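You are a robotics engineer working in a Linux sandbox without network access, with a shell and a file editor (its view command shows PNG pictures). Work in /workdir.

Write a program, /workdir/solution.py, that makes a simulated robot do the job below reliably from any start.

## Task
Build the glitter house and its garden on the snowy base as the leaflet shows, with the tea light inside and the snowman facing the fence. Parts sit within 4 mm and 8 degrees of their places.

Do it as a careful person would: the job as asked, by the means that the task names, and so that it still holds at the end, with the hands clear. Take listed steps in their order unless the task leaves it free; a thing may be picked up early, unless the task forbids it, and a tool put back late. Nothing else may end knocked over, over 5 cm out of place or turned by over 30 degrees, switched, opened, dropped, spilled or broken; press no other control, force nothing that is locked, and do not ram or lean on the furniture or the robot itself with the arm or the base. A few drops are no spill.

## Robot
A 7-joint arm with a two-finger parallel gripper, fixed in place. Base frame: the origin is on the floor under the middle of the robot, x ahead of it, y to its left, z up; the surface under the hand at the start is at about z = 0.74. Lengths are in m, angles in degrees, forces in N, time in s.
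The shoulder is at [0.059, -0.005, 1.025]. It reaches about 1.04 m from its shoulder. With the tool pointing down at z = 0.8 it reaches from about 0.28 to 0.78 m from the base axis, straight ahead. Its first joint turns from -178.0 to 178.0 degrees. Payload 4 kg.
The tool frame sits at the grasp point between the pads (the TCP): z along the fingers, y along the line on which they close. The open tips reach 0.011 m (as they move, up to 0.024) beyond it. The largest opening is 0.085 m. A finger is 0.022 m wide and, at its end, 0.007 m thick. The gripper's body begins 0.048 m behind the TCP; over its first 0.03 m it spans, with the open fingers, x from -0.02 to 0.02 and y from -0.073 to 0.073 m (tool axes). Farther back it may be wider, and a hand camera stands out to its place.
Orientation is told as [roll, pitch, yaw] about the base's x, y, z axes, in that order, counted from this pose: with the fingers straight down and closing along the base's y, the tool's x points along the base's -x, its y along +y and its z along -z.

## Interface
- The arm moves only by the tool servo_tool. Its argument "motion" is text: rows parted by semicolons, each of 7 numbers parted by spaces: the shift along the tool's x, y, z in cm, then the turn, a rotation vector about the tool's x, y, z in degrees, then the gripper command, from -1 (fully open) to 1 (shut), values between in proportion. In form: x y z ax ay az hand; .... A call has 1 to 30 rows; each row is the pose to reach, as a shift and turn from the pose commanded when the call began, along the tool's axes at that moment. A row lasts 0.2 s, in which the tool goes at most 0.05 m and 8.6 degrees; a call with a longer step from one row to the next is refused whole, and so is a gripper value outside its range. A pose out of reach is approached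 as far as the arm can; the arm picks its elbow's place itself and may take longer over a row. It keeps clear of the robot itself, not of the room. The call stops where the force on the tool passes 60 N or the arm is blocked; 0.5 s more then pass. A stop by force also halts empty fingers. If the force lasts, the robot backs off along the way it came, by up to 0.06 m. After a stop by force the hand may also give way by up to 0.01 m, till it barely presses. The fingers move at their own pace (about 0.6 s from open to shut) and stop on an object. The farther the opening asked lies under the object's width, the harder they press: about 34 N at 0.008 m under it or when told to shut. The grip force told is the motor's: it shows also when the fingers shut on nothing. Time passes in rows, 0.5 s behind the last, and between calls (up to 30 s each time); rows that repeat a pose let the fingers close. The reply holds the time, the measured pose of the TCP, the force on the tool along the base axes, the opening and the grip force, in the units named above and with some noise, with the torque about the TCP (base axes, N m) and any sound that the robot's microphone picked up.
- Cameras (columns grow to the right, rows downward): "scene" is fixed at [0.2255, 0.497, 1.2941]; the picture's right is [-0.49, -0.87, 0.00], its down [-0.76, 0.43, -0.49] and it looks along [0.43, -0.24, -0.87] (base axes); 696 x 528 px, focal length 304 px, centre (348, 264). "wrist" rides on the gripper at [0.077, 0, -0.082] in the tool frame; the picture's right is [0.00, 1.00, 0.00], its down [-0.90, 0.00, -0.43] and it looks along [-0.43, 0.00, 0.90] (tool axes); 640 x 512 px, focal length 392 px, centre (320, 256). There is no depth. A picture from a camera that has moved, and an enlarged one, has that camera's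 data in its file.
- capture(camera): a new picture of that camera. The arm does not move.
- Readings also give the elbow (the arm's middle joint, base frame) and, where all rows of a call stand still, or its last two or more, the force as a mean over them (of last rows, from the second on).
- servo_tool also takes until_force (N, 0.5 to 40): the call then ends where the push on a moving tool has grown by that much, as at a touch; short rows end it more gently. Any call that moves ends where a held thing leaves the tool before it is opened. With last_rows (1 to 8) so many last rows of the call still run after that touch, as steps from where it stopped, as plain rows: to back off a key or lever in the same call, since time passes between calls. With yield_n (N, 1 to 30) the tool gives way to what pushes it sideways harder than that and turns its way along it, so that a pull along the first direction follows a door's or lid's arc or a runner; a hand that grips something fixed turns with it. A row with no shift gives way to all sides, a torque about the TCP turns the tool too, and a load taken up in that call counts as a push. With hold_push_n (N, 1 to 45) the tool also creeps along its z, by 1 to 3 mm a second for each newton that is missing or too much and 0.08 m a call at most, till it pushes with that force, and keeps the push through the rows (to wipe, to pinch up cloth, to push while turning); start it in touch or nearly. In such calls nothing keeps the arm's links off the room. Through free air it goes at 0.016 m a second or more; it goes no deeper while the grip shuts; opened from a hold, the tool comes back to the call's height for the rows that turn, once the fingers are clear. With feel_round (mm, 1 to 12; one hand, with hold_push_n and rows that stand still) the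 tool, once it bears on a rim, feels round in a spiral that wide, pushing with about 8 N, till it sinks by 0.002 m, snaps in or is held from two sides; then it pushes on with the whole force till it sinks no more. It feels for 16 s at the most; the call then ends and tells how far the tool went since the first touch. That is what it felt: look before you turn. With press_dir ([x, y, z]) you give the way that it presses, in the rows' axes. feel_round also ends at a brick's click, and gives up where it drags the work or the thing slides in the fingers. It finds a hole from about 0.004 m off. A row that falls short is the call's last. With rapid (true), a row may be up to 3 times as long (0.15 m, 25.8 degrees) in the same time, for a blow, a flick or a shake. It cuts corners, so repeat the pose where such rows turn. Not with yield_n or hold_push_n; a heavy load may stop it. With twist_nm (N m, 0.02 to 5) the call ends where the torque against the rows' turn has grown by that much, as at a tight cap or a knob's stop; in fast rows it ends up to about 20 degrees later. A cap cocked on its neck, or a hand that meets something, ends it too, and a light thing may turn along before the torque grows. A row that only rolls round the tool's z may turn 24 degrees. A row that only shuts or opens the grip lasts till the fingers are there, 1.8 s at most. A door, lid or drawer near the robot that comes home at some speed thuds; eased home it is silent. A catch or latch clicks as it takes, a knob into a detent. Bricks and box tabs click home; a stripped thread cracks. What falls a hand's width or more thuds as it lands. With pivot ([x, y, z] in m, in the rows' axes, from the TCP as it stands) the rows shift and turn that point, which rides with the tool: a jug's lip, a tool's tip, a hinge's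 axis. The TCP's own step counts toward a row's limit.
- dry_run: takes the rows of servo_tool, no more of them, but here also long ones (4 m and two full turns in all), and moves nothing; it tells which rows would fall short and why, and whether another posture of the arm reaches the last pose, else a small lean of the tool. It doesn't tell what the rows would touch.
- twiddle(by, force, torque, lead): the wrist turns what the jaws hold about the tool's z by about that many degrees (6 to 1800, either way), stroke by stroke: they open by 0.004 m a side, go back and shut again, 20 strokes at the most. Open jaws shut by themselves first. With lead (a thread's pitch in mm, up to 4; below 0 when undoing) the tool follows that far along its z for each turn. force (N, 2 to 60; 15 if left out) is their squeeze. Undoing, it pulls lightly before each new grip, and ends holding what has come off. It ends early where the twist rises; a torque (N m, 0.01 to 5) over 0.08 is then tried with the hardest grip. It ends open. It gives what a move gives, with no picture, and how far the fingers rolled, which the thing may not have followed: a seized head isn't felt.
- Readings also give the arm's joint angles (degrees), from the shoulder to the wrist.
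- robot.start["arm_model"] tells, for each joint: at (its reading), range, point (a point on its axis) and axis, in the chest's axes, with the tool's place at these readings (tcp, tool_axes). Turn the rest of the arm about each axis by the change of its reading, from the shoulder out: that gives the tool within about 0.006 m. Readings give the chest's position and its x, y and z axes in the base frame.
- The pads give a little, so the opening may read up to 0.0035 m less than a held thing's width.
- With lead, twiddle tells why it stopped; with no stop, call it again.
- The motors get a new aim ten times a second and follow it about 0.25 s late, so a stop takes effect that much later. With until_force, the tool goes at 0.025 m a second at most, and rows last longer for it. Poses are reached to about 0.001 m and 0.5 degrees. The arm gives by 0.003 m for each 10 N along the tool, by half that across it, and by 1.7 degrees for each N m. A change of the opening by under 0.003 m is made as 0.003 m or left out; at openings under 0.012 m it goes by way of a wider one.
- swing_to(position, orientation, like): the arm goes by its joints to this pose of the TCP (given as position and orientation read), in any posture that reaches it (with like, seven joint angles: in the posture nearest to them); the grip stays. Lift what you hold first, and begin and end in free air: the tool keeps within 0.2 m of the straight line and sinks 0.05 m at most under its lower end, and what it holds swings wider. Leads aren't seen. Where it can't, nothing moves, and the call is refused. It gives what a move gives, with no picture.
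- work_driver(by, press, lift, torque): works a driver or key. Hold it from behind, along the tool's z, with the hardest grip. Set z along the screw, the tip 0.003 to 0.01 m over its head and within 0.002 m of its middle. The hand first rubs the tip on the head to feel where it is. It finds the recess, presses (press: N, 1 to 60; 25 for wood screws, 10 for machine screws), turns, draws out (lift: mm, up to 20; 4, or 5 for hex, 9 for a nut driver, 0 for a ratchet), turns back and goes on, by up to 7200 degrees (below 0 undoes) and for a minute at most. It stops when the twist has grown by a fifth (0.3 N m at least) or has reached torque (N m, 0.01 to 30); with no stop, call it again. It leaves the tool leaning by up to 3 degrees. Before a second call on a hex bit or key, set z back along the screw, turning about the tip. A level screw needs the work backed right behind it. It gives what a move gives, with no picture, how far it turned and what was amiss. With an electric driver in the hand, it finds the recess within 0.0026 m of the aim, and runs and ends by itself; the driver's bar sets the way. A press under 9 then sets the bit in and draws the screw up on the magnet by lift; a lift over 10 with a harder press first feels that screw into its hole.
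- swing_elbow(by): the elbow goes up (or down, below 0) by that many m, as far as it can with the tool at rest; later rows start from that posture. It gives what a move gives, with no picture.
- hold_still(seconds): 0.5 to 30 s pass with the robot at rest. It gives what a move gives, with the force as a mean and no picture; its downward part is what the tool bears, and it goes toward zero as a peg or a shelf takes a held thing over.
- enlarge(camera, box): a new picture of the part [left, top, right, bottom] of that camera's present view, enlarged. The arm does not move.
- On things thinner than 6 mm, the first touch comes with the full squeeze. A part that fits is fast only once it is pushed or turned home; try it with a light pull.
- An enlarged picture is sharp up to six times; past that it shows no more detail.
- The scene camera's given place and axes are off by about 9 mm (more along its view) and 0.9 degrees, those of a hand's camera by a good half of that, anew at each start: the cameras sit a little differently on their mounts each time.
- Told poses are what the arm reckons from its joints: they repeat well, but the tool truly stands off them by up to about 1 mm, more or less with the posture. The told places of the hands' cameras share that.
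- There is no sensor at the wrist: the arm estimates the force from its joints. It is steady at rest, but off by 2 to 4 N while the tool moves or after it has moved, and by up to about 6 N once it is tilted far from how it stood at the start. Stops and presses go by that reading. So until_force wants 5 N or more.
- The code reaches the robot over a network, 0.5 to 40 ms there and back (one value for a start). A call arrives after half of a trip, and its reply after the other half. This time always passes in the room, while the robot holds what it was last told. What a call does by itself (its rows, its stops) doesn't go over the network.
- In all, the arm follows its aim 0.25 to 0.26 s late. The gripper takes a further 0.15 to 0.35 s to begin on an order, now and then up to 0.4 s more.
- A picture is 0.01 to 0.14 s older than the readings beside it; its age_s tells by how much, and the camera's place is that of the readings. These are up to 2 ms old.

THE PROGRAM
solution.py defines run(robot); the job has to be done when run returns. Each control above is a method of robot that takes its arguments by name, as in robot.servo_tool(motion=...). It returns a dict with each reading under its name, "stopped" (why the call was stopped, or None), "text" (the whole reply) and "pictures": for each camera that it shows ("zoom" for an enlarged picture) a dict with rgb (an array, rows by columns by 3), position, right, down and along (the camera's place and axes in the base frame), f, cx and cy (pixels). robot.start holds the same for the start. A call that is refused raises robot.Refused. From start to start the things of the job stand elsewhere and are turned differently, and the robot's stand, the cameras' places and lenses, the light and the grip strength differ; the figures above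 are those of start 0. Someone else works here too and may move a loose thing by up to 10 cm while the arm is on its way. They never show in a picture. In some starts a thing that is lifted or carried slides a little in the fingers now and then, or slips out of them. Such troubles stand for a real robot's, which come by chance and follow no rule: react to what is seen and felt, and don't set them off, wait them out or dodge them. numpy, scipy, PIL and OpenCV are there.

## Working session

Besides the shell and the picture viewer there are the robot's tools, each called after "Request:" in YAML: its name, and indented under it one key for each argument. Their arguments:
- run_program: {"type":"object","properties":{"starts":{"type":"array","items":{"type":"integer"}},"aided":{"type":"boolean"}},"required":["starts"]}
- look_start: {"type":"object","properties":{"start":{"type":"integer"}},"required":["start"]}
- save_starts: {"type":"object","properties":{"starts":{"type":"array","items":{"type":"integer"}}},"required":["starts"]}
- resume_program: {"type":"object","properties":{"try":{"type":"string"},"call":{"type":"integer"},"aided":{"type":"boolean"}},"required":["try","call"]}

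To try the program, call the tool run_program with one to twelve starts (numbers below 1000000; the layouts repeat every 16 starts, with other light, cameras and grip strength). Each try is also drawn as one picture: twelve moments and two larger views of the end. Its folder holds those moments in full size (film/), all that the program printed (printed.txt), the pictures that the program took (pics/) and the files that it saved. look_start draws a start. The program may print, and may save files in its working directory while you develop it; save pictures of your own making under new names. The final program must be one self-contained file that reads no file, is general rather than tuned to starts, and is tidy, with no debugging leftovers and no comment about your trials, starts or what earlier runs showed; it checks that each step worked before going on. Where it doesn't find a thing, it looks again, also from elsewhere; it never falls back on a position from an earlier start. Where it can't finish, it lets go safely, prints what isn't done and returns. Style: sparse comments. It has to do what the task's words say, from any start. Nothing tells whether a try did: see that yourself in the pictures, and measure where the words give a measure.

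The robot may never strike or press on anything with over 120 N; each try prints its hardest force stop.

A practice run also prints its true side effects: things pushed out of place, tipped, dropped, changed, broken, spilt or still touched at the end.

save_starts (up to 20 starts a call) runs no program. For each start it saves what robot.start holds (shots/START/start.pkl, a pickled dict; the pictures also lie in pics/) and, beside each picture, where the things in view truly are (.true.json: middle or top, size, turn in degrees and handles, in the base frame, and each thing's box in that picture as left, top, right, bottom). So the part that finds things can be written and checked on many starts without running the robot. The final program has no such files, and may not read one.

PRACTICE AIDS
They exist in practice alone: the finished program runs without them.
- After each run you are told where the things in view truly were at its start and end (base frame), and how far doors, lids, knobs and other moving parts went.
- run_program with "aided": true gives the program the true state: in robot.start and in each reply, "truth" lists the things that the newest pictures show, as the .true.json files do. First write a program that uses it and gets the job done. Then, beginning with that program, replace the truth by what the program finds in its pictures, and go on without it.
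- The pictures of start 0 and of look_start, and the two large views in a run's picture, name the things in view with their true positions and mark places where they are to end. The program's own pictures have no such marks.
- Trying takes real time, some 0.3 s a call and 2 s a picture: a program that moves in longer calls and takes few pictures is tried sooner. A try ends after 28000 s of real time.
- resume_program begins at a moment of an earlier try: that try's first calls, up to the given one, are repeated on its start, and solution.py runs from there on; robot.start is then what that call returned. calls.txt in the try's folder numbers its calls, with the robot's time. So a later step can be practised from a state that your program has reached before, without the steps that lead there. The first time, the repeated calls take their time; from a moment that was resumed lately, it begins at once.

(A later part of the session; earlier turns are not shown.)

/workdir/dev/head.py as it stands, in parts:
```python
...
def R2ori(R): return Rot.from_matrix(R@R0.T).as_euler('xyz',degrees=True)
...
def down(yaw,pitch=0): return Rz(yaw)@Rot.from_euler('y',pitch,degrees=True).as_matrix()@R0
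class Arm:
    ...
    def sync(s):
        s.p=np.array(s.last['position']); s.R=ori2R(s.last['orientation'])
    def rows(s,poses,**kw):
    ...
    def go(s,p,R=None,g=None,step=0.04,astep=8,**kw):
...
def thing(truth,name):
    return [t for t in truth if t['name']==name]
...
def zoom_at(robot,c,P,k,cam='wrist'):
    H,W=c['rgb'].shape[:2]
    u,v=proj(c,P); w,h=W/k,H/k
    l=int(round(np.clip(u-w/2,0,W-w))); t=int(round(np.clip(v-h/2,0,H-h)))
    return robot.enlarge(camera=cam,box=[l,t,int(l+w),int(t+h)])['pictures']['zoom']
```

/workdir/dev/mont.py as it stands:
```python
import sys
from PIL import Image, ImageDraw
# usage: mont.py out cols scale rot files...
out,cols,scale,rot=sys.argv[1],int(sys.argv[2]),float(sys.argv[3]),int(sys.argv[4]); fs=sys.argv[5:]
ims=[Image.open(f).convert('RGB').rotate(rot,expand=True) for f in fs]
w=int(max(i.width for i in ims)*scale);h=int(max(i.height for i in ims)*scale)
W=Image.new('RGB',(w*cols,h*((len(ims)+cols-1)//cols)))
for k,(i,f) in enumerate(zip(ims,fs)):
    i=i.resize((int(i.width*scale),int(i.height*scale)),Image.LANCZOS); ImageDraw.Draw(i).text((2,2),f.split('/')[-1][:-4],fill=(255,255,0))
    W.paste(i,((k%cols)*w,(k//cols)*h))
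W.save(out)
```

```bash
cd /workdir/runs/004_start13; cut -c1-330 printed.txt; ls . pics | grep -v json | tr '\n' ' '; cd pics;  python3 /workdir/dev/mont.py /workdir/pics/a.png 3 0.8 0 *zoom.png
```

```text
time: 1.7
position: [0.3687, 0.4063, 0.9467]
orientation: [0.0, 0.2, 19.6]
contact_force: [-0.4, 1.0, -0.3]
torque: [-0.21, -0.05, -0.06]
opening: 0.0852
finger_force: 0.1
joint angles: [45.2, 32.8, -12.2, 81.2, 7.0, 67.0, 141.3]
elbow: [0.2239, 0.1571, 1.379]
chest position: [-0.0001, -0.0, 1.0248]
chest axes: [[1.0, 0.0, 0.0], [0.0, 1.0, 0.0], [0.0, 0.0, 1.0]]
-30 0 2.4 [ 0.0011 -0.0006  0.0012] [44.5, 36.4, -12.0, 81.5, 8.4, 62.8, 142.1] [0.241, 0.1699, 1.364] [360.0, -70.0] [0.7, 0.2, -1.8]
-10 -10 3.6 [ 0.0009 -0.0006  0.0006] [40.7, 31.1, -16.2, 98.9, 15.9, 42.2, 154.9] [0.227, 0.1358, 1.386] [360.0, -60.0] [-0.9, 1.9, -0.7]
20 0 4.9 [ 0.0009 -0.0008  0.0004] [22.2, 44.4, -48.5, 81.6, 34.3, 69.1, 175.3] [0.332, 0.103, 1.3288] [360.0, -20.0] [-1.1, -0.3, -0.6]
-30 15 7.0 [ 0.0007 -0.0004 -0.0003] [31.2, 56.1, -40.1, 52.7, 22.9, 91.4, 138.2] [0.3601, 0.174, 1.2631] [350.0, -40.0] [0.1, 0.0, -1.6]
-60 0 8.6 [ 0.0001 -0.0013  0.0001] [35.0, 41.4, -32.4, 78.5, 22.9, 66.4, 100.0] [0.2891, 0.153, 1.343] [330.0, -100.0] [-0.4, 1.2, -1.0]
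-90 10 9.9 [ 0.0001 -0.0006  0.0005] [29.2, 43.3, -29.8, 73.9, 10.7, 66.7, 83.8] [0.313, 0.1341, 1.333] [300.0, -120.0] [-0.1, -0.7, -0.6]
-135 10 11.7 [ 0.0005 -0.0008  0.0003] [36.5, 35.4, -18.3, 77.3, 4.3, 61.0, 42.1] [0.2579, 0.1392, 1.369] [250.0, -170.0] [-1.0, 0.0, -0.3]
-180 20 13.6 [ 0.0003 -0.0012  0.0009] [46.4, 23.1, -4.1, 99.3, 2.4, 37.2, -1.7] [0.178, 0.115, 1.4121] [230.0, -230.0] [-0.7, 0.9, 0.2]
-225 10 15.3 [ 0.0005 -0.      0.0004] [59.1, 34.1, 11.4, 77.8, 1.1, 61.2, -45.5] [0.1869, 0.2002, 1.3721] [170.0, -250.0] [0.4, 0.8, -0.4]
-270 10 17.1 [ 0.0008 -0.0005 -0.0002] [67.8, 40.7, 24.6, 75.6, -6.0, 65.9, -86.7] [0.1699, 0.254, 1.342] [120.0, -300.0] [-0.6, 0.6, -1.0]
-300 0 18.5 [ 0.001  -0.0003  0.0003] [61.8, 38.9, 27.2, 79.5, -18.3, 65.9, -102.6] [0.191, 0.232, 1.351] [100.0, -330.0] [-0.2, 1.9, -0.1]
-340 0 20.3 [ 0.0007 -0.0005  0.0008] [69.9, 38.5, 37.2, 83.8, -24.3, 65.6, -138.9] [0.1569, 0.246, 1.3519] [60.0, -360.0] [0.0, 0.0, -0.9]
-370 0 21.7 [ 0.0015 -0.0009  0.0006] [75.5, 40.3, 44.5, 84.0, -29.3, 67.7, -166.7] [0.1358, 0.2649, 1.3431] [30.0, -360.0] [0.4, 0.1, -1.1]
0.7 {'stopped': None, 'text': 'every row is in reach', 'every row is in reach': '', 'truth': [{'name': 'snowy base', 'centre': [0.418, 0.423, 0.749], 'size': [0.224, 0.152, 0.018], 'yaw': -47.0, 'tilt': 0, 'foot_top_z': [0.74, 0.758]}, {'name': 'picket fence', 'centre': [0.158, 0.476, 0.765], 'size': [0.049, 0.003, 0.036], 'yaw'
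0.71 {'stopped': None, 'text': 'every row is in reach', 'every row is in reach': '', 'truth': [{'name': 'snowy base', 'centre': [0.418, 0.423, 0.749], 'size': [0.224, 0.152, 0.018], 'yaw': -47.0, 'tilt': 0, 'foot_top_z': [0.74, 0.758]}, {'name': 'picket fence', 'centre': [0.158, 0.476, 0.765], 'size': [0.049, 0.003, 0.036], 'yaw
0.72 {'stopped': None, 'text': 'every row is in reach', 'every row is in reach': '', 'truth': [{'name': 'snowy base', 'centre': [0.418, 0.423, 0.749], 'size': [0.224, 0.152, 0.018], 'yaw': -47.0, 'tilt': 0, 'foot_top_z': [0.74, 0.758]}, {'name': 'picket fence', 'centre': [0.158, 0.476, 0.765], 'size': [0.049, 0.003, 0.036], 'yaw
0.73 {'stopped': None, 'text': 'would fall short: row 1 (row 1: joint 4 at its end (1 is at the shoulder); short by 0.005 m and 0.0 degrees; no clear posture reaches the last pose from here; it does with the tool turned by [5.0, -14.0, 0.0] degrees about the base axes)', 'would fall short': 'row 1 (row 1: joint 4 at its end (1 i
0.75 {'stopped': None, 'text': 'would fall short: row 1 (row 1: joint 4 at its end (1 is at the shoulder); short by 0.03 m and 0.0 degrees; no clear posture reaches the last pose from here; it does with the tool turned by [14.0, -6.0, 0.0] degrees about the base axes)', 'would fall short': 'row 1 (row 1: joint 4 at its end (1 is
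.: calls.txt film film.png log.pkl pics printed.txt solution.py  pics: 000_scene.png 000_wrist.png 003_wrist.png 004_scene.png 005_zoom.png 007_wrist.png 009_wrist.png 011_wrist.png 012_scene.png 013_zoom.png 015_wrist.png 017_wrist.png 018_scene.png 019_zoom.png 021_wrist.png 023_wrist.png 024_scene.png 025_zoom.png 027_wrist.png 029_wrist.png 030_scene.png 031_zoom.png 033_wrist.png 035_wrist.png 037_wrist.png 
```

View /workdir/pics/a.png

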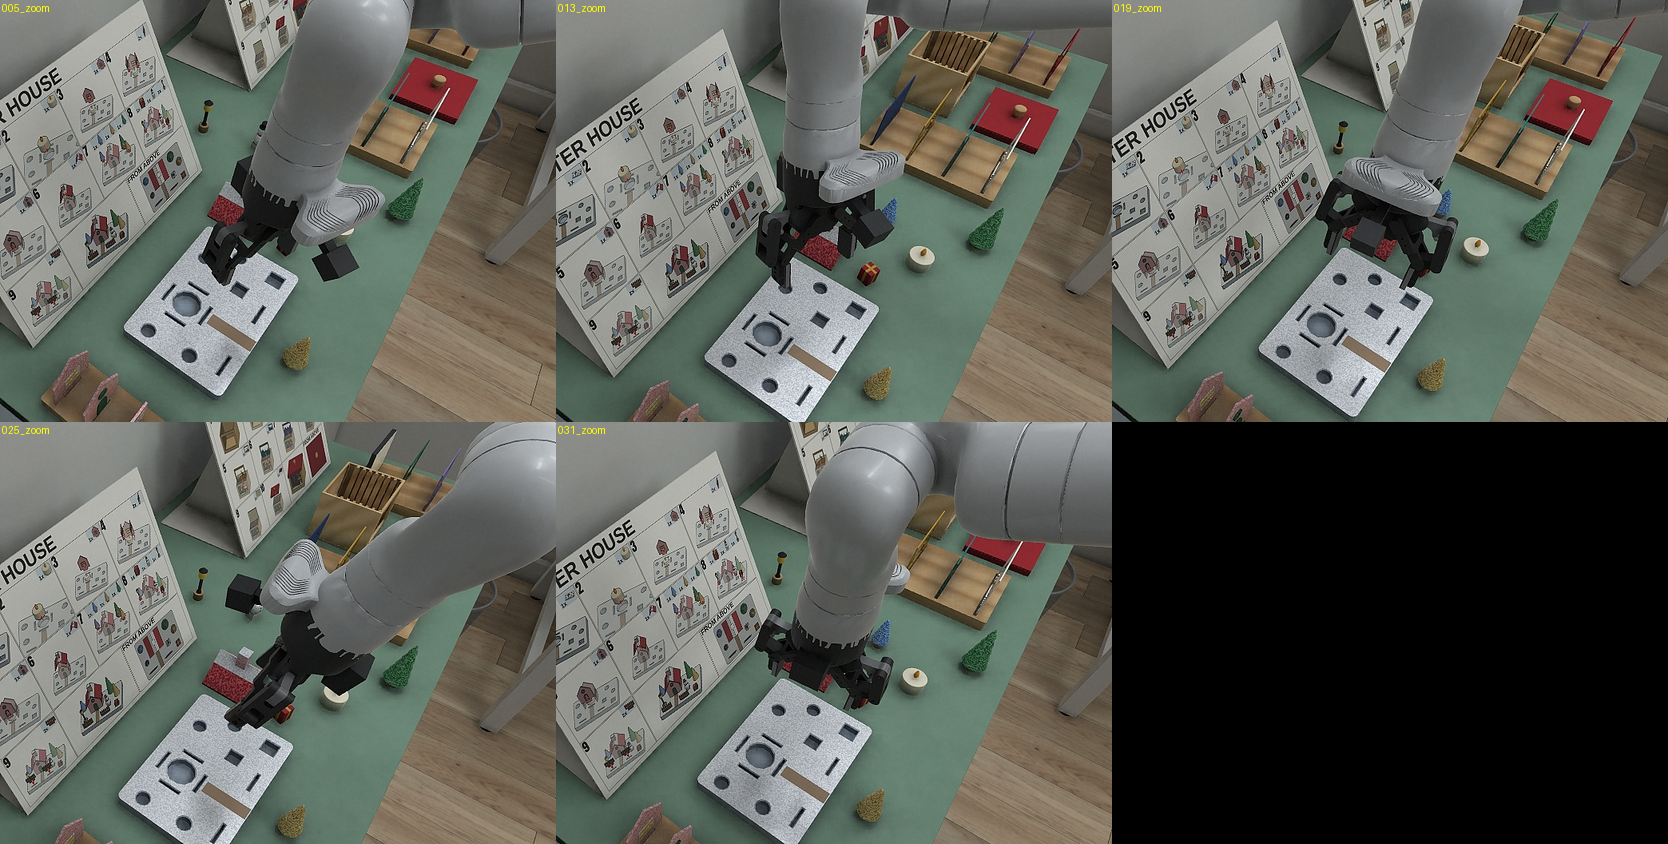

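```bash
cd /workdir; cat > dev/util.py <<'EOF'
import numpy as np, cv2, json, glob, pickle
from PIL import Image
from scipy.spatial.transform import Rotation as Rot
def load(p):
    p=p[:-4] if p.endswith('.png') else p
    c=json.load(open(p+'.json'))
    for k in ('position','right','down','along'): c[k]=np.array(c[k])
    c['rgb']=np.array(Image.open(p+'.png').convert('RGB')); return c
def proj(c,P):
    d=np.asarray(P,float)-c['position']; z=d@c['along']
    return np.stack([c['cx']+c['f']*(d@c['right'])/z, c['cy']+c['f']*(d@c['down'])/z],-1)
def Rz(a): return Rot.from_euler('z',a,degrees=True).as_matrix()
def save(p,a): Image.fromarray(np.ascontiguousarray(a)).save('/workdir/pics/'+p)
def rect(c,o,ex,ey,xr,yr,res):
    xs=np.arange(xr[0],xr[1],res)+res/2; ys=np.arange(yr[1],yr[0],-res)-res/2
    X,Y=np.meshgrid(xs,ys); P=o+X[...,None]*ex+Y[...,None]*ey
    uv=(proj(c,P)-0.5).astype(np.float32)
    return cv2.remap(c['rgb'],uv[...,0],uv[...,1],cv2.INTER_CUBIC)
def grid(im,xr,yr,res,step=0.01):
    im=im.copy(); o=im.copy()
    for k in range(int(np.ceil(xr[0]/step)),int(xr[1]/step)+1):
        u=int(round((k*step-xr[0])/res)); cv2.line(o,(u,0),(u,im.shape[0]),(255,0,0),1); cv2.putText(im,str(int(round(k*step*1000))),(u+1,10),0,0.35,(255,255,0))
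    for k in range(int(np.ceil(yr[0]/step)),int(yr[1]/step)+1):
        v=int(round((yr[1]-k*step)/res)); cv2.line(o,(0,v),(im.shape[1],v),(255,0,0),1); cv2.putText(im,str(int(round(k*step*1000))),(0,v-1),0,0.35,(255,255,0))
    return cv2.addWeighted(im,0.75,o,0.25,0)
EOF
cd dev; python3 -c "
from util import *
c=load('../runs/003_start0/pics/016_zoom')
R=Rz(-41); im=rect(c,np.array([0.491,0.457,0.758]),R[:,0],R[:,1],(-0.125,0.125),(-0.09,0.09),0.0002)
save('a.png',grid(im,(-0.125,0.125),(-0.09,0.09),0.0002))
"
```

```text
(no output)
```

View /workdir/pics/a.png

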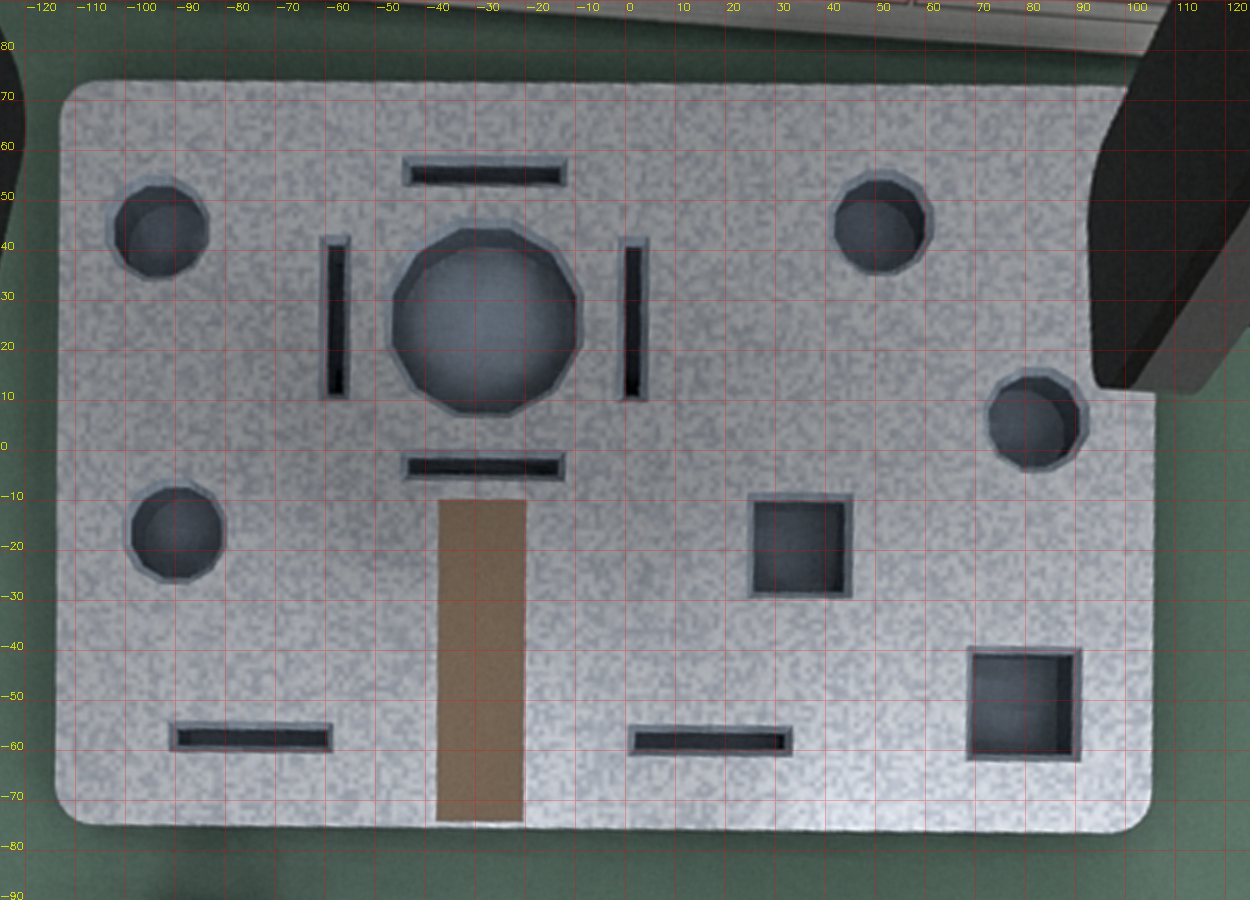

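```bash
cd /workdir/dev; cat > calib.py <<'EOF'
from util import *
from scipy.optimize import least_squares
G=dict(tea=[-24,28,20.5],blue=[-91,46,10.5],green=[57,47,10.5],gold=[88,7,10.5],lamp=[-88,-16,10.5],
 snow=[40,-18,10.7,10.7],pres=[86,-50,11.6,11.6],back=[-24,58,16.7,3],door=[-24,-2,16.7,3],wl=[-54.5,28,3,16.7],wr=[6.5,28,3,16.7],
 f1=[-72,-58,16.7,3],f2=[22,-58,16.7,3],path=[-24.5,-41.5,9,33])
def edges(G):
    P=[];N=[];K=[]
    def seg(a,b,n,k,step=3.):
        a=np.array(a,float);b=np.array(b,float);m=max(1,int(np.linalg.norm(b-a)/step))
        for i in range(m): P.append(a+(b-a)*(i+.5)/m);N.append(n);K.append(k)
    for k,g in G.items():
        c=np.array(g[:2],float)
        if len(g)==3:
            for a in np.radians(np.arange(12)*30+15):
                n=np.array([np.cos(a),np.sin(a)]);P.append(c+n*g[2]);N.append(-n);K.append(k)
        else:
            w,h=g[2:]
            for s in(-1,1):
                seg(c+[-w+1,s*h],c+[w-1,s*h],[0,-s],k);seg(c+[s*w,-h+1],c+[s*w,h-1],[-s,0],k)
    for s in(-1,1):
        seg([-103,s*76],[103,s*76],[0,s],'out');seg([s*112,-67],[s*112,67],[s,0],'out')
    z=np.zeros((len(P),1))
    return np.hstack([P,z])/1000,np.hstack([N,z]),np.array(K)
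def corr(c,h):
    R=np.array([c['right'],c['down'],c['along']]); d=dict(c)
    d['position']=c['position']+R.T@h[:3]; R=Rot.from_rotvec(h[3:6]).as_matrix()@R
    d['right'],d['down'],d['along']=R
    if len(h)>6: d['f']=c['f']*(1+h[6])
    return d
def measure(c,P,N,rng):
    T=np.cross(N,[0,0,1]); s=np.linspace(-rng,rng,41); t=np.linspace(-.0013,.0013,7)
    Q=P[:,None,None]+s[None,:,None,None]*N[:,None,None]+t[None,None,:,None]*T[:,None,None]
    uv=(proj(c,Q)-.5).astype(np.float32).reshape(len(P),-1,2)
    I=cv2.remap(c['rgb'][...,2].astype(np.float32),uv[...,0],uv[...,1],cv2.INTER_LINEAR).reshape(len(P),41,7).mean(2)
    L=np.percentile(I[:,:16],60,axis=1)[:,None]+1e-3
    g=np.clip((I/L-.62)/.36,0,1)
    cs=np.cumsum(g-.5,1); k=cs.argmax(1)
    ok=(k>2)&(k<38)&(L[:,0]>0.5*np.median(L))&(I.min(1)>0)
    k=np.clip(k,0,39); i=np.arange(len(P)); fr=(g[i,k]-.5)/np.maximum(g[i,k]-g[i,k+1],1e-3)
    e=s[k]+np.clip(fr,0,1)*(s[1]-s[0])
    return e,ok
def run(views,b0,G,h=None,fitG=False,nh=6,verbose=True):
    x=np.r_[b0,np.zeros(nh) if h is None else h]
    for rng in ([.008,.008,.006,.004] if h is None else [])+[.003,.002,.002]:
        P,N,K=edges(G); obs=[]
        if rng>.005: m=(K=='out'); P,N,K=P[m],N[m],K[m]
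        for c in views:
            d=corr(c,x[4:]); R=Rz(x[3]); Pw=P@R.T+x[:3]; Nw=N@R.T
            e,ok=measure(d,Pw,Nw,rng); obs.append((proj(d,Pw+e[:,None]*Nw)[ok],ok))
        def res(x):
            out=[]
            for c,(uv,ok) in zip(views,obs):
                d=corr(c,x[4:]); R=Rz(x[3])
                ray=((uv[:,0]-d['cx'])/d['f'])[:,None]*d['right']+((uv[:,1]-d['cy'])/d['f'])[:,None]*d['down']+d['along']
                W=d['position']+ray*((x[2]-d['position'][2])/ray[:,2])[:,None]
                out.append((((W-x[:3])@R-P[ok])*N[ok]).sum(1)*1000)
            return np.concatenate(out)
        x=least_squares(res,x,loss='cauchy',f_scale=rng*100,x_scale=np.r_[[.001]*3,.3,[.001]*3,[.003]*(nh-3)]).x
        r=res(x)
    if verbose: print('base',np.round(x[:4],4),'h mm',np.round(x[4:7]*1000,2),'deg',np.round(np.degrees(x[7:10]),2),x[10:],'mad',np.median(abs(r)).round(3),len(r))
    idx=np.concatenate([np.nonzero(ok)[0] for _,ok in obs]); vi=np.concatenate([np.full(ok.sum(),i) for i,(_,ok) in enumerate(obs)])
    if fitG:
        for k in list(G)+['out']:
            m=(K[idx]==k)&(abs(r)<1.2); n=N[idx][m][:,:2]
            A=np.c_[n,-np.ones(m.sum())] if k!='out' and len(G[k])==3 else np.c_[n,-abs(n)]
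            s=least_squares(lambda s:A@s-r[m],np.zeros(A.shape[1]),loss='cauchy',f_scale=.2).x
            if k!='out': G[k]=list(np.round(np.array(G[k])+s,2)); print(k,np.array(G[k]))
            else: print(k,s.round(2))
    if verbose:
        for i in range(len(views)):
            m=(vi==i)&(abs(r)<1); n=N[idx][m][:,:2]; p=P[idx][m][:,:2]
            A=np.c_[n,(n*p).sum(1)*10,(n[:,1]*p[:,0]-n[:,0]*p[:,1])*10]
            print(i,m.sum(),np.linalg.lstsq(A,r[m],rcond=None)[0].round(2),end='; ')
        print()
    return x
if __name__=='__main__':
    V=[load(f) for f in sorted(glob.glob('../runs/004_start13/pics/*wrist.png'))[1:]]
    x=run(V,[0.418,0.423,0.758,-47],G)
    run(V,x[:4],G,x[4:],fitG=True,verbose=False)
    x=run(V,x[:4],G,x[4:],fitG=True)
    x=run(V,x[:4],G,np.r_[x[4:],0],nh=7)
EOF
python3 calib.py | tail -19
```

```text
base [  0.4172   0.4234   0.7573 -46.3115] h mm [-4.96  2.33 -3.09] deg [-0.58  0.02  0.16] [] mad 0.145 6645
tea [-24.31  27.14  19.92]
blue [-91.02  45.33   9.89]
green [56.53 47.31 10.2 ]
gold [88.15  7.94 10.84]
lamp [-87.87 -15.99  10.78]
snow [ 40.26 -18.07  10.57  10.61]
pres [ 86.19 -50.02  11.68  11.69]
back [-24.89  57.95  16.72   3.09]
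door [-24.24  -2.06  16.04   3.08]
wl [-54.66  27.96   2.39  16.87]
wr [ 6.06 28.03  2.64 16.88]
f1 [-71.99 -57.97  16.87   3.14]
f2 [ 22.14 -58.01  16.88   3.13]
path [-24.97 -41.81   9.07  32.94]
out [0.04 0.02 0.01 0.01]
0 468 [ 0.16 -0.16 -0.04  0.04]; 1 445 [-0.12 -0.16 -0.04 -0.01]; 2 456 [ 0.16 -0.06 -0.07 -0.03]; 3 487 [ 0.02 -0.03 -0.01 -0.09]; 4 476 [-0.08 -0.06 -0.01  0.06]; 5 514 [0.45 0.   0.05 0.17]; 6 518 [ 0.07  0.04 -0.02  0.09]; 7 516 [-0.07  0.14  0.04  0.05]; 8 519 [-0.09  0.03  0.01  0.06]; 9 501 [ 0.06 -0.26  0.06  0.03]; 10 498 [-0.21  0.11  0.06  0.03]; 11 478 [ 0.05  0.1  -0.01 -0.08]; 12 470 [-0.16  0.11  0.    0.06]; 
base [  0.4172   0.4234   0.7573 -46.2809] h mm [-4.98  2.32 -3.23] deg [-0.57  0.01  0.19] [0.00056598] mad 0.14 6638
0 471 [ 0.15 -0.17 -0.04  0.05]; 1 448 [-0.12 -0.16 -0.03  0.  ]; 2 462 [ 0.17 -0.07 -0.09 -0.02]; 3 485 [ 0.01 -0.02  0.   -0.11]; 4 476 [-0.08 -0.06  0.    0.05]; 5 513 [0.45 0.01 0.06 0.15]; 6 518 [ 0.07  0.03 -0.02  0.08]; 7 516 [-0.07  0.14  0.04  0.04]; 8 520 [-0.1   0.02  0.    0.05]; 9 501 [ 0.06 -0.26  0.06  0.01]; 10 499 [-0.21  0.12  0.07  0.02]; 11 479 [ 0.05  0.1  -0.01 -0.09]; 12 472 [-0.16  0.12  0.01  0.05]; 
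```

```bash
cd /workdir/dev; cat > t1.py <<'EOF'
from calib import *
V=[load(f) for f in sorted(glob.glob('../runs/004_start13/pics/*wrist.png'))[1:]]
G.update(tea=[-25,28,20.5],blue=[-91,46,10.5],green=[56,47,10.5],gold=[88,8,10.5],back=[-25,58,16.8,3.1],door=[-25,-2,16.8,3.1],wl=[-55.5,28,3.1,16.8],wr=[5.5,28,3.1,16.8],path=[-25,-42,9,33])
x=run(V,[0.418,0.423,0.758,-47],G,verbose=False)
R=Rz(x[3]); xr=(-0.12,0.12); yr=(-0.08,0.08)
ims=[rect(corr(c,x[4:]),x[:3],R[:,0],R[:,1],xr,yr,0.0002) for c in V]
im=np.median(np.array(ims),0).astype(np.uint8)
save('a.png',grid(im,xr,yr,0.0002))
EOF
python3 t1.py
```

```text
(no output)
```

View /workdir/pics/a.png

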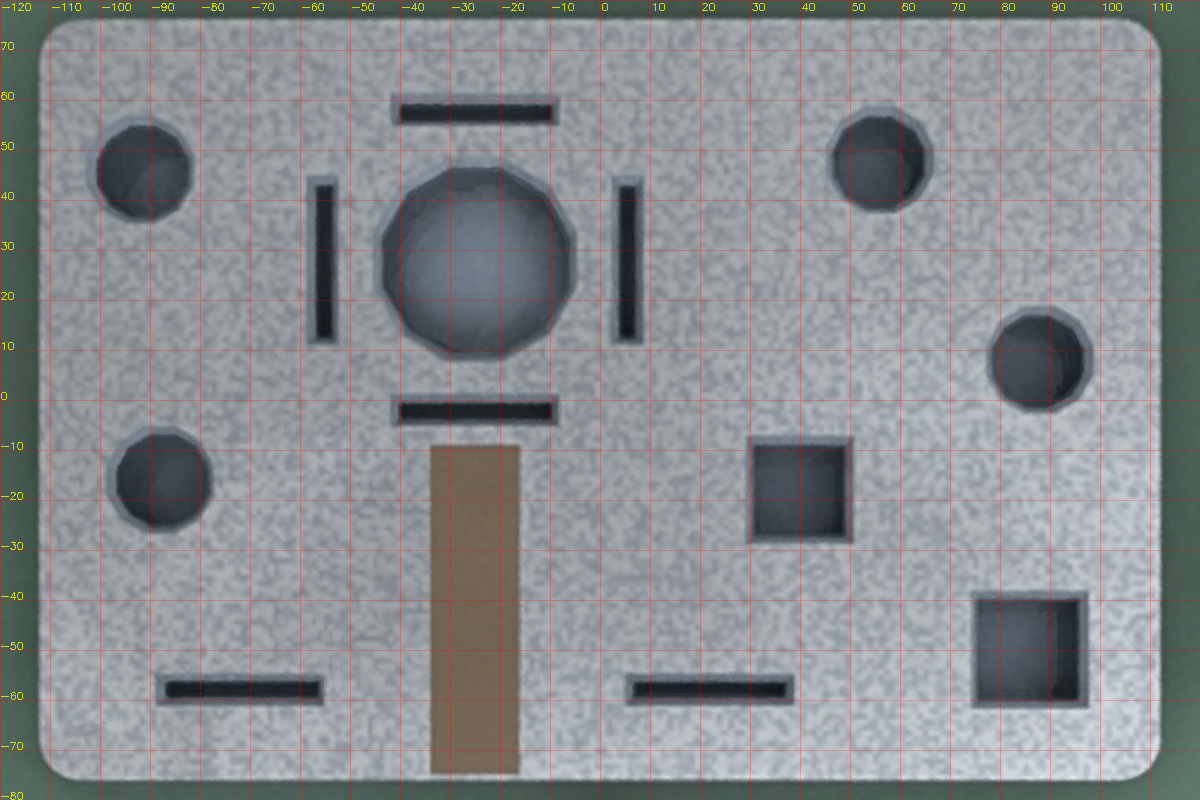

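```bash
cd /workdir
cd dev; python3 - <<'EOF'
import re
s=open('calib.py').read()
a=s.index('G=dict(');b=s.index('def edges')
s=s[:a]+'''G=dict(tea=[-25,28,20.3],blue=[-92,46,10.5],green=[56,48,10.5],gold=[88,8,10.5],lamp=[-88,-16,10.5],
 snow=[40,-18,10.6,10.6],pres=[86,-50,11.65,11.65],back=[-25,58,16.8,3.1],door=[-25,-2,16.8,3.1],wl=[-55.4,28,3.1,16.8],wr=[5.4,28,3.1,16.8],
 f1=[-72,-58,16.8,3.1],f2=[22,-58,16.8,3.1],path=[-25,-42,9,33])
'''+s[b:]
s=s.replace('np.arange(12)*30+15','np.arange(12)*30').replace("c['rgb'][...,2].astype(np.float32)","np.minimum(c['rgb'][...,2],c['rgb'][...,0]*1.05).astype(np.float32)")
open('calib.py','w').write(s)
EOF
python3 calib.py | tail -19 | cut -c1-400
cat >> head.py <<'EOF'
def view(P,yaw,pitch,d):
    R=down(yaw,pitch); al=R@np.array([-0.43,0,0.903]); c=np.array(P)-al*d
    return c-R@np.array([0.077,0,-0.082]),R
def azim(P): return np.degrees(np.arctan2(P[1],P[0]-0.06))
def shot(robot,a):
    a.rows([(a.p,a.R,a.g)]*2); return robot.capture(camera='wrist')['pictures']['wrist']
def calib_views(robot,a,B):
    az=azim(B); p,R=view(B,az-30,0,0.30)
    a.last=robot.swing_to(position=list(p),orientation=list(R2ori(R)),like=[az,35,0,70,0,75,150]); a.sync()
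    for rel,pitch,d in [(-200,20,0.28),(-100,10,0.26),(-30,15,0.24),(-15,-15,0.24)]:
        if rel==-200: a.go(*view(B,az-110,10,0.3))
        a.go(*view(B,az+rel,pitch,d)); shot(robot,a)
EOF
cat > e4.py <<'EOF'
def run(robot):
    a=Arm(robot); T=list(robot.start['truth'])
    B=np.array(thing(T,'snowy base')[0]['centre']); B[2]=0.758
    calib_views(robot,a,B)
    for n in ('battery tea light','green tree','gold tree','blue tree','snowman figure','model lamp post','tiny present','red roof','door gable','picket fence'):
        P=np.array(thing(T,n)[0]['centre']); az=azim(P)
        for rel,pitch in ((-10,-35),(-80,-32) if 'gable' not in n and 'fence' not in n else (20,-35)):
            a.go([*a.p[:2],1.0]); p,R=view(P,az+rel,pitch,0.27); a.go([*p[:2],1.0],R); a.go(p)
            c=shot(robot,a); zoom_at(robot,c,P,3.5 if 'green' in n or 'roof' in n or 'gable' in n else 4.5)
    a.go([*a.p[:2],1.0])
    az=azim(B); a.go(*view(B+Rz(az)@[-0.04,0,0],az-10,10,0.2))
    for g in (-1,-0.5,0,0.5,0.8,1):
        a.rows([(a.p,a.R,g)]*6); print(g,a.last['opening'],a.last['finger_force']); shot(robot,a)
    s=robot.start['pictures']['scene']
    P=np.array([0.38,0.36,1.08]); v=P+[0,0,0.05]-s['position']; v/=np.linalg.norm(v)
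    z=np.array([0,0,-1.]); z-=v*(z@v); z/=np.linalg.norm(z)
    a.go(P,down(-30)); poses=[]
    for x in (v,np.cross(v,z)):
        R=np.array([x,np.cross(z,x),z]).T
        w=R2ori(R); a.last=robot.swing_to(position=list(P),orientation=list(w)); a.sync()
        for g in (-1,0,1):
            a.rows([(a.p,a.R,g)]*6); zoom_at(robot,s,a.p-0.07*z,2.0,'scene'); poses.append((a.last['position'],a.last['orientation'],a.last['opening']))
    pickle.dump(poses,open('poses.pkl','wb'))
EOF
cat head.py e4.py > ../solution.py
```

```text
base [  0.4172   0.4233   0.7573 -46.2238] h mm [-5.01  2.25 -3.09] deg [-0.57  0.    0.25] [] mad 0.13 6675
tea [-24.98  27.96  20.27]
blue [-91.9   45.93  10.65]
green [56.17 47.94 10.71]
gold [88.1   7.99 10.75]
lamp [-87.94 -16.05  10.71]
snow [ 40.09 -18.03  10.75  10.72]
pres [ 86.11 -50.01  11.78  11.77]
back [-25.02  57.94  16.87   3.13]
door [-25.02  -2.06  16.83   3.14]
wl [-55.42  27.96   3.13  16.95]
wr [ 5.57 27.93  3.13 16.82]
f1 [-72.1  -58.    16.96   3.19]
f2 [ 22.06 -58.02  16.96   3.2 ]
path [-25.04 -41.86   9.05  32.96]
out [-0.02  0.02 -0.    0.01]
0 491 [ 0.21 -0.18 -0.04  0.01]; 1 482 [-0.11 -0.17 -0.04 -0.02]; 2 473 [ 0.14 -0.08 -0.07  0.01]; 3 491 [ 0.03 -0.04  0.01 -0.12]; 4 499 [ 0.02 -0.07 -0.02 -0.01]; 5 513 [0.55 0.03 0.05 0.07]; 6 519 [ 0.14  0.05 -0.03  0.02]; 7 517 [-0.03  0.16  0.04  0.02]; 8 520 [-0.1   0.03  0.02  0.06]; 9 505 [ 0.02 -0.27  0.08  0.05]; 10 497 [-0.34  0.15  0.07  0.07]; 11 480 [ 0.    0.12 -0.01 -0.1 ]; 12 492
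base [  0.4172   0.4233   0.7573 -46.2376] h mm [-4.99  2.25 -3.12] deg [-0.56  0.01  0.24] [9.87706598e-05] mad 0.129 6675
0 490 [ 0.21 -0.17 -0.04  0.01]; 1 481 [-0.11 -0.17 -0.04 -0.02]; 2 472 [ 0.13 -0.08 -0.07  0.01]; 3 491 [ 0.03 -0.03  0.01 -0.12]; 4 499 [ 0.02 -0.07 -0.02 -0.01]; 5 513 [0.56 0.03 0.05 0.07]; 6 519 [ 0.14  0.05 -0.03  0.02]; 7 517 [-0.03  0.17  0.04  0.02]; 8 520 [-0.1   0.03  0.01  0.06]; 9 502 [ 0.02 -0.27  0.08  0.05]; 10 497 [-0.34  0.15  0.07  0.07]; 11 480 [ 0.    0.13 -0.01 -0.1 ]; 12 492
```

Request:
run_program:
  starts: [6]
  aided: true

```text
start 6: the program ran to its end; ended at 216 s after 169 calls; force stops 0; side effects: none; picture: runs/005_start6/film.png
truly, at the start (base frame, m): snowy base middle [0.488, 0.464, 0.749], turned -31.0 degrees; picket fence middle [0.208, 0.558, 0.765], turned -40.0 degrees; picket fence middle [0.237, 0.593, 0.765], turned -40.0 degrees; low wall middle [0.267, 0.629, 0.774], turned -40.0 degrees; low wall middle [0.296, 0.664, 0.774], turned -40.0 degrees; door gable middle [0.326, 0.7, 0.792], turned -40.0 degrees; window gable middle [0.355, 0.735, 0.792], turned -40.0 degrees; battery tea light middle [0.481, 0.261, 0.76], turned -158.0 degrees; green tree middle [0.339, 0.378, 0.785], turned -80.0 degrees; gold tree middle [0.691, 0.236, 0.777], turned -91.0 degrees; blue tree middle [0.237, 0.45, 0.77], turned 47.0 degrees; snowman figure middle [0.586, 0.247, 0.77], turned 115.0 degrees; model lamp post middle [0.418, 0.323, 0.775], turned 32.0 degrees; tiny present middle [0.575, 0.317, 0.754], turned -148.0 degrees; red roof middle [0.684, 0.365, 0.774], turned -47.0 degrees; wall stand middle [0.281, 0.646, 0.749], turned -40.0 degrees
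truly, at the end (base frame, m): snowy base middle [0.488, 0.464, 0.749], turned -31.0 degrees; picket fence middle [0.208, 0.558, 0.765], turned -40.0 degrees; picket fence middle [0.237, 0.593, 0.765], turned -40.0 degrees; low wall middle [0.267, 0.629, 0.774], turned -40.0 degrees; low wall middle [0.296, 0.664, 0.774], turned -40.0 degrees; door gable middle [0.326, 0.7, 0.792], turned -40.0 degrees; window gable middle [0.355, 0.735, 0.792], turned -40.0 degrees; battery tea light middle [0.481, 0.261, 0.76], turned -158.0 degrees; green tree middle [0.339, 0.378, 0.785], turned -80.0 degrees; gold tree middle [0.691, 0.236, 0.777], turned -91.0 degrees; blue tree middle [0.237, 0.45, 0.77], turned 47.0 degrees; snowman figure middle [0.586, 0.247, 0.77], turned 115.0 degrees; model lamp post middle [0.418, 0.323, 0.775], turned 32.0 degrees; tiny present middle [0.575, 0.317, 0.754], turned -148.0 degrees; red roof middle [0.684, 0.365, 0.774], turned -47.0 degrees; wall stand middle [0.281, 0.646, 0.749], turned -40.0 degrees
-1 0.0851 0.0
-0.5 0.064 0.0
0 0.042 0.0
0.5 0.0213 0.0
0.8 0.0084 0.1
1 0.0 19.3
```

```bash
cd /workdir/runs/005_start6; awk '{if($2-p>3)print $0, $2-p; p=$2}' calls.txt; cd pics; ls *.png | tr '\n' ' '; python3 /workdir/dev/mont.py /workdir/pics/a.png 5 0.6 180 $(ls *zoom.png | head -20); python3 /workdir/dev/mont.py /workdir/pics/b.png 3 0.8 0 $(ls *zoom.png | tail -6)
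```

```text
6 11.7 s servo_tool 3.2
17 26.2 s servo_tool 3.8
28 41.8 s servo_tool 4.3
29 45.4 s servo_tool 3.6
46 63.7 s servo_tool 3.4
52 72.5 s servo_tool 4.7
53 75.7 s servo_tool 3.2
57 80.0 s servo_tool 3.3
58 83.3 s servo_tool 3.3
64 90.9 s servo_tool 3.6
76 104.8 s servo_tool 3.3
77 108.3 s servo_tool 3.5
82 115.2 s servo_tool 3.6
112 146.9 s servo_tool 3.9
156 197.5 s swing_to 8.3
163 208.6 s swing_to 4.1
000_scene.png 000_wrist.png 006_wrist.png 010_wrist.png 013_wrist.png 017_wrist.png 023_wrist.png 024_zoom.png 030_wrist.png 031_zoom.png 037_wrist.png 038_zoom.png 044_wrist.png 045_zoom.png 052_wrist.png 053_zoom.png 059_wrist.png 060_zoom.png 066_wrist.png 067_zoom.png 074_wrist.png 075_zoom.png 081_wrist.png 082_zoom.png 088_wrist.png 089_zoom.png 095_wrist.png 096_zoom.png 102_wrist.png 103_zoom.png 109_wrist.png 110_zoom.png 116_wrist.png 117_zoom.png 123_wrist.png 124_zoom.png 130_wrist.png 131_zoom.png 136_wrist.png 137_zoom.png 143_wrist.png 144_zoom.png 150_wrist.png 151_zoom.png 156_wrist.png 157_zoom.png 163_wrist.png 166_wrist.png 170_wrist.png 173_wrist.png 176_wrist.png 180_wrist.png 185_zoom.png 187_zoom.png 189_zoom.png 193_zoom.png 195_zoom.png 197_zoom.png 
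```

View /workdir/pics/a.png

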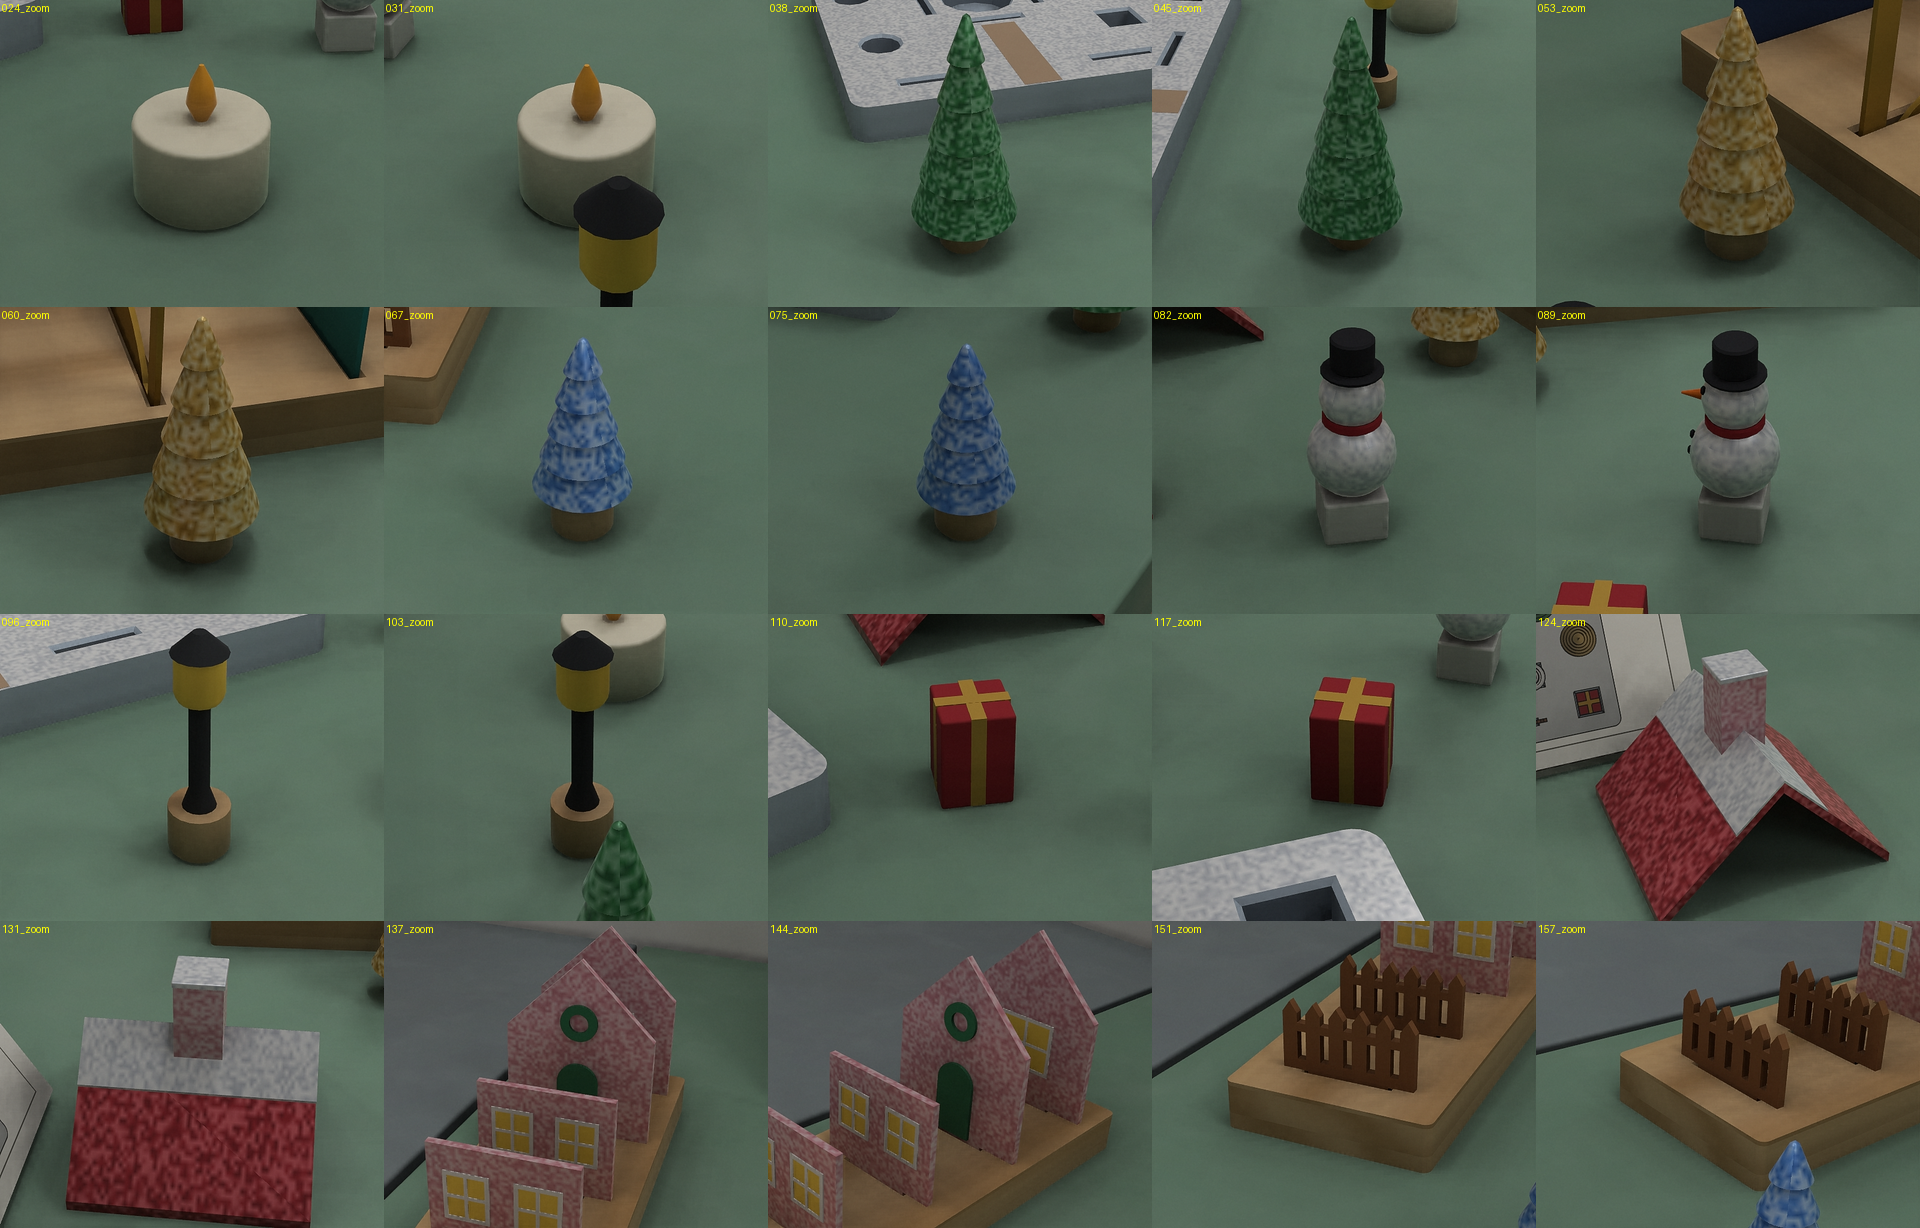

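```bash
cd /workdir/dev; cat > t2.py <<'EOF'
from calib import *
D='../runs/005_start6/pics/'
V=[load(D+f'{i:03d}_wrist') for i in (6,10,13,17,163,38,96,136,143,116) if i not in(38,96,136,143,116)]
x=run(V,[0.488,0.464,0.758,-31],G); h=x[4:]; np.save('h6.npy',x)
def side(i,P,w,H,res=0.000125,yaw=None):
    c=corr(load(D+f'{i:03d}_zoom'),h); P=np.array([*P,x[2]-0.018])
    ex=np.cross(P-c['position'],[0,0,1]); ex/=np.linalg.norm(ex)
    if yaw is not None: ex=Rz(yaw)[:,0]
    xr=(-w,w); yr=(-0.006,H); return grid(rect(c,P,ex,np.array([0,0,1.]),xr,yr,res),xr,yr,res,0.005)
if __name__=='__main__':
    ims=[side(24,(.481,.261),.022,.096),side(38,(.339,.378),.022,.096),side(53,(.691,.236),.018,.096),side(67,(.237,.45),.018,.096),side(89,(.586,.247),.02,.096),side(96,(.418,.323),.014,.096)]
    save('a.png',np.hstack(ims))
EOF
python3 t2.py
```

```text
base [  0.4884   0.464    0.7585 -30.7138] h mm [ 1.94 -5.77 -2.65] deg [0.1  0.01 0.07] [] mad 0.111 2491
0 519 [-0.12 -0.06  0.06 -0.  ]; 1 517 [ 0.1   0.14  0.09 -0.03]; 2 494 [ 0.01 -0.    0.04 -0.  ]; 3 465 [ 0.06  0.01 -0.01  0.03]; 4 425 [ 0.07 -0.17 -0.1  -0.06]; 
```

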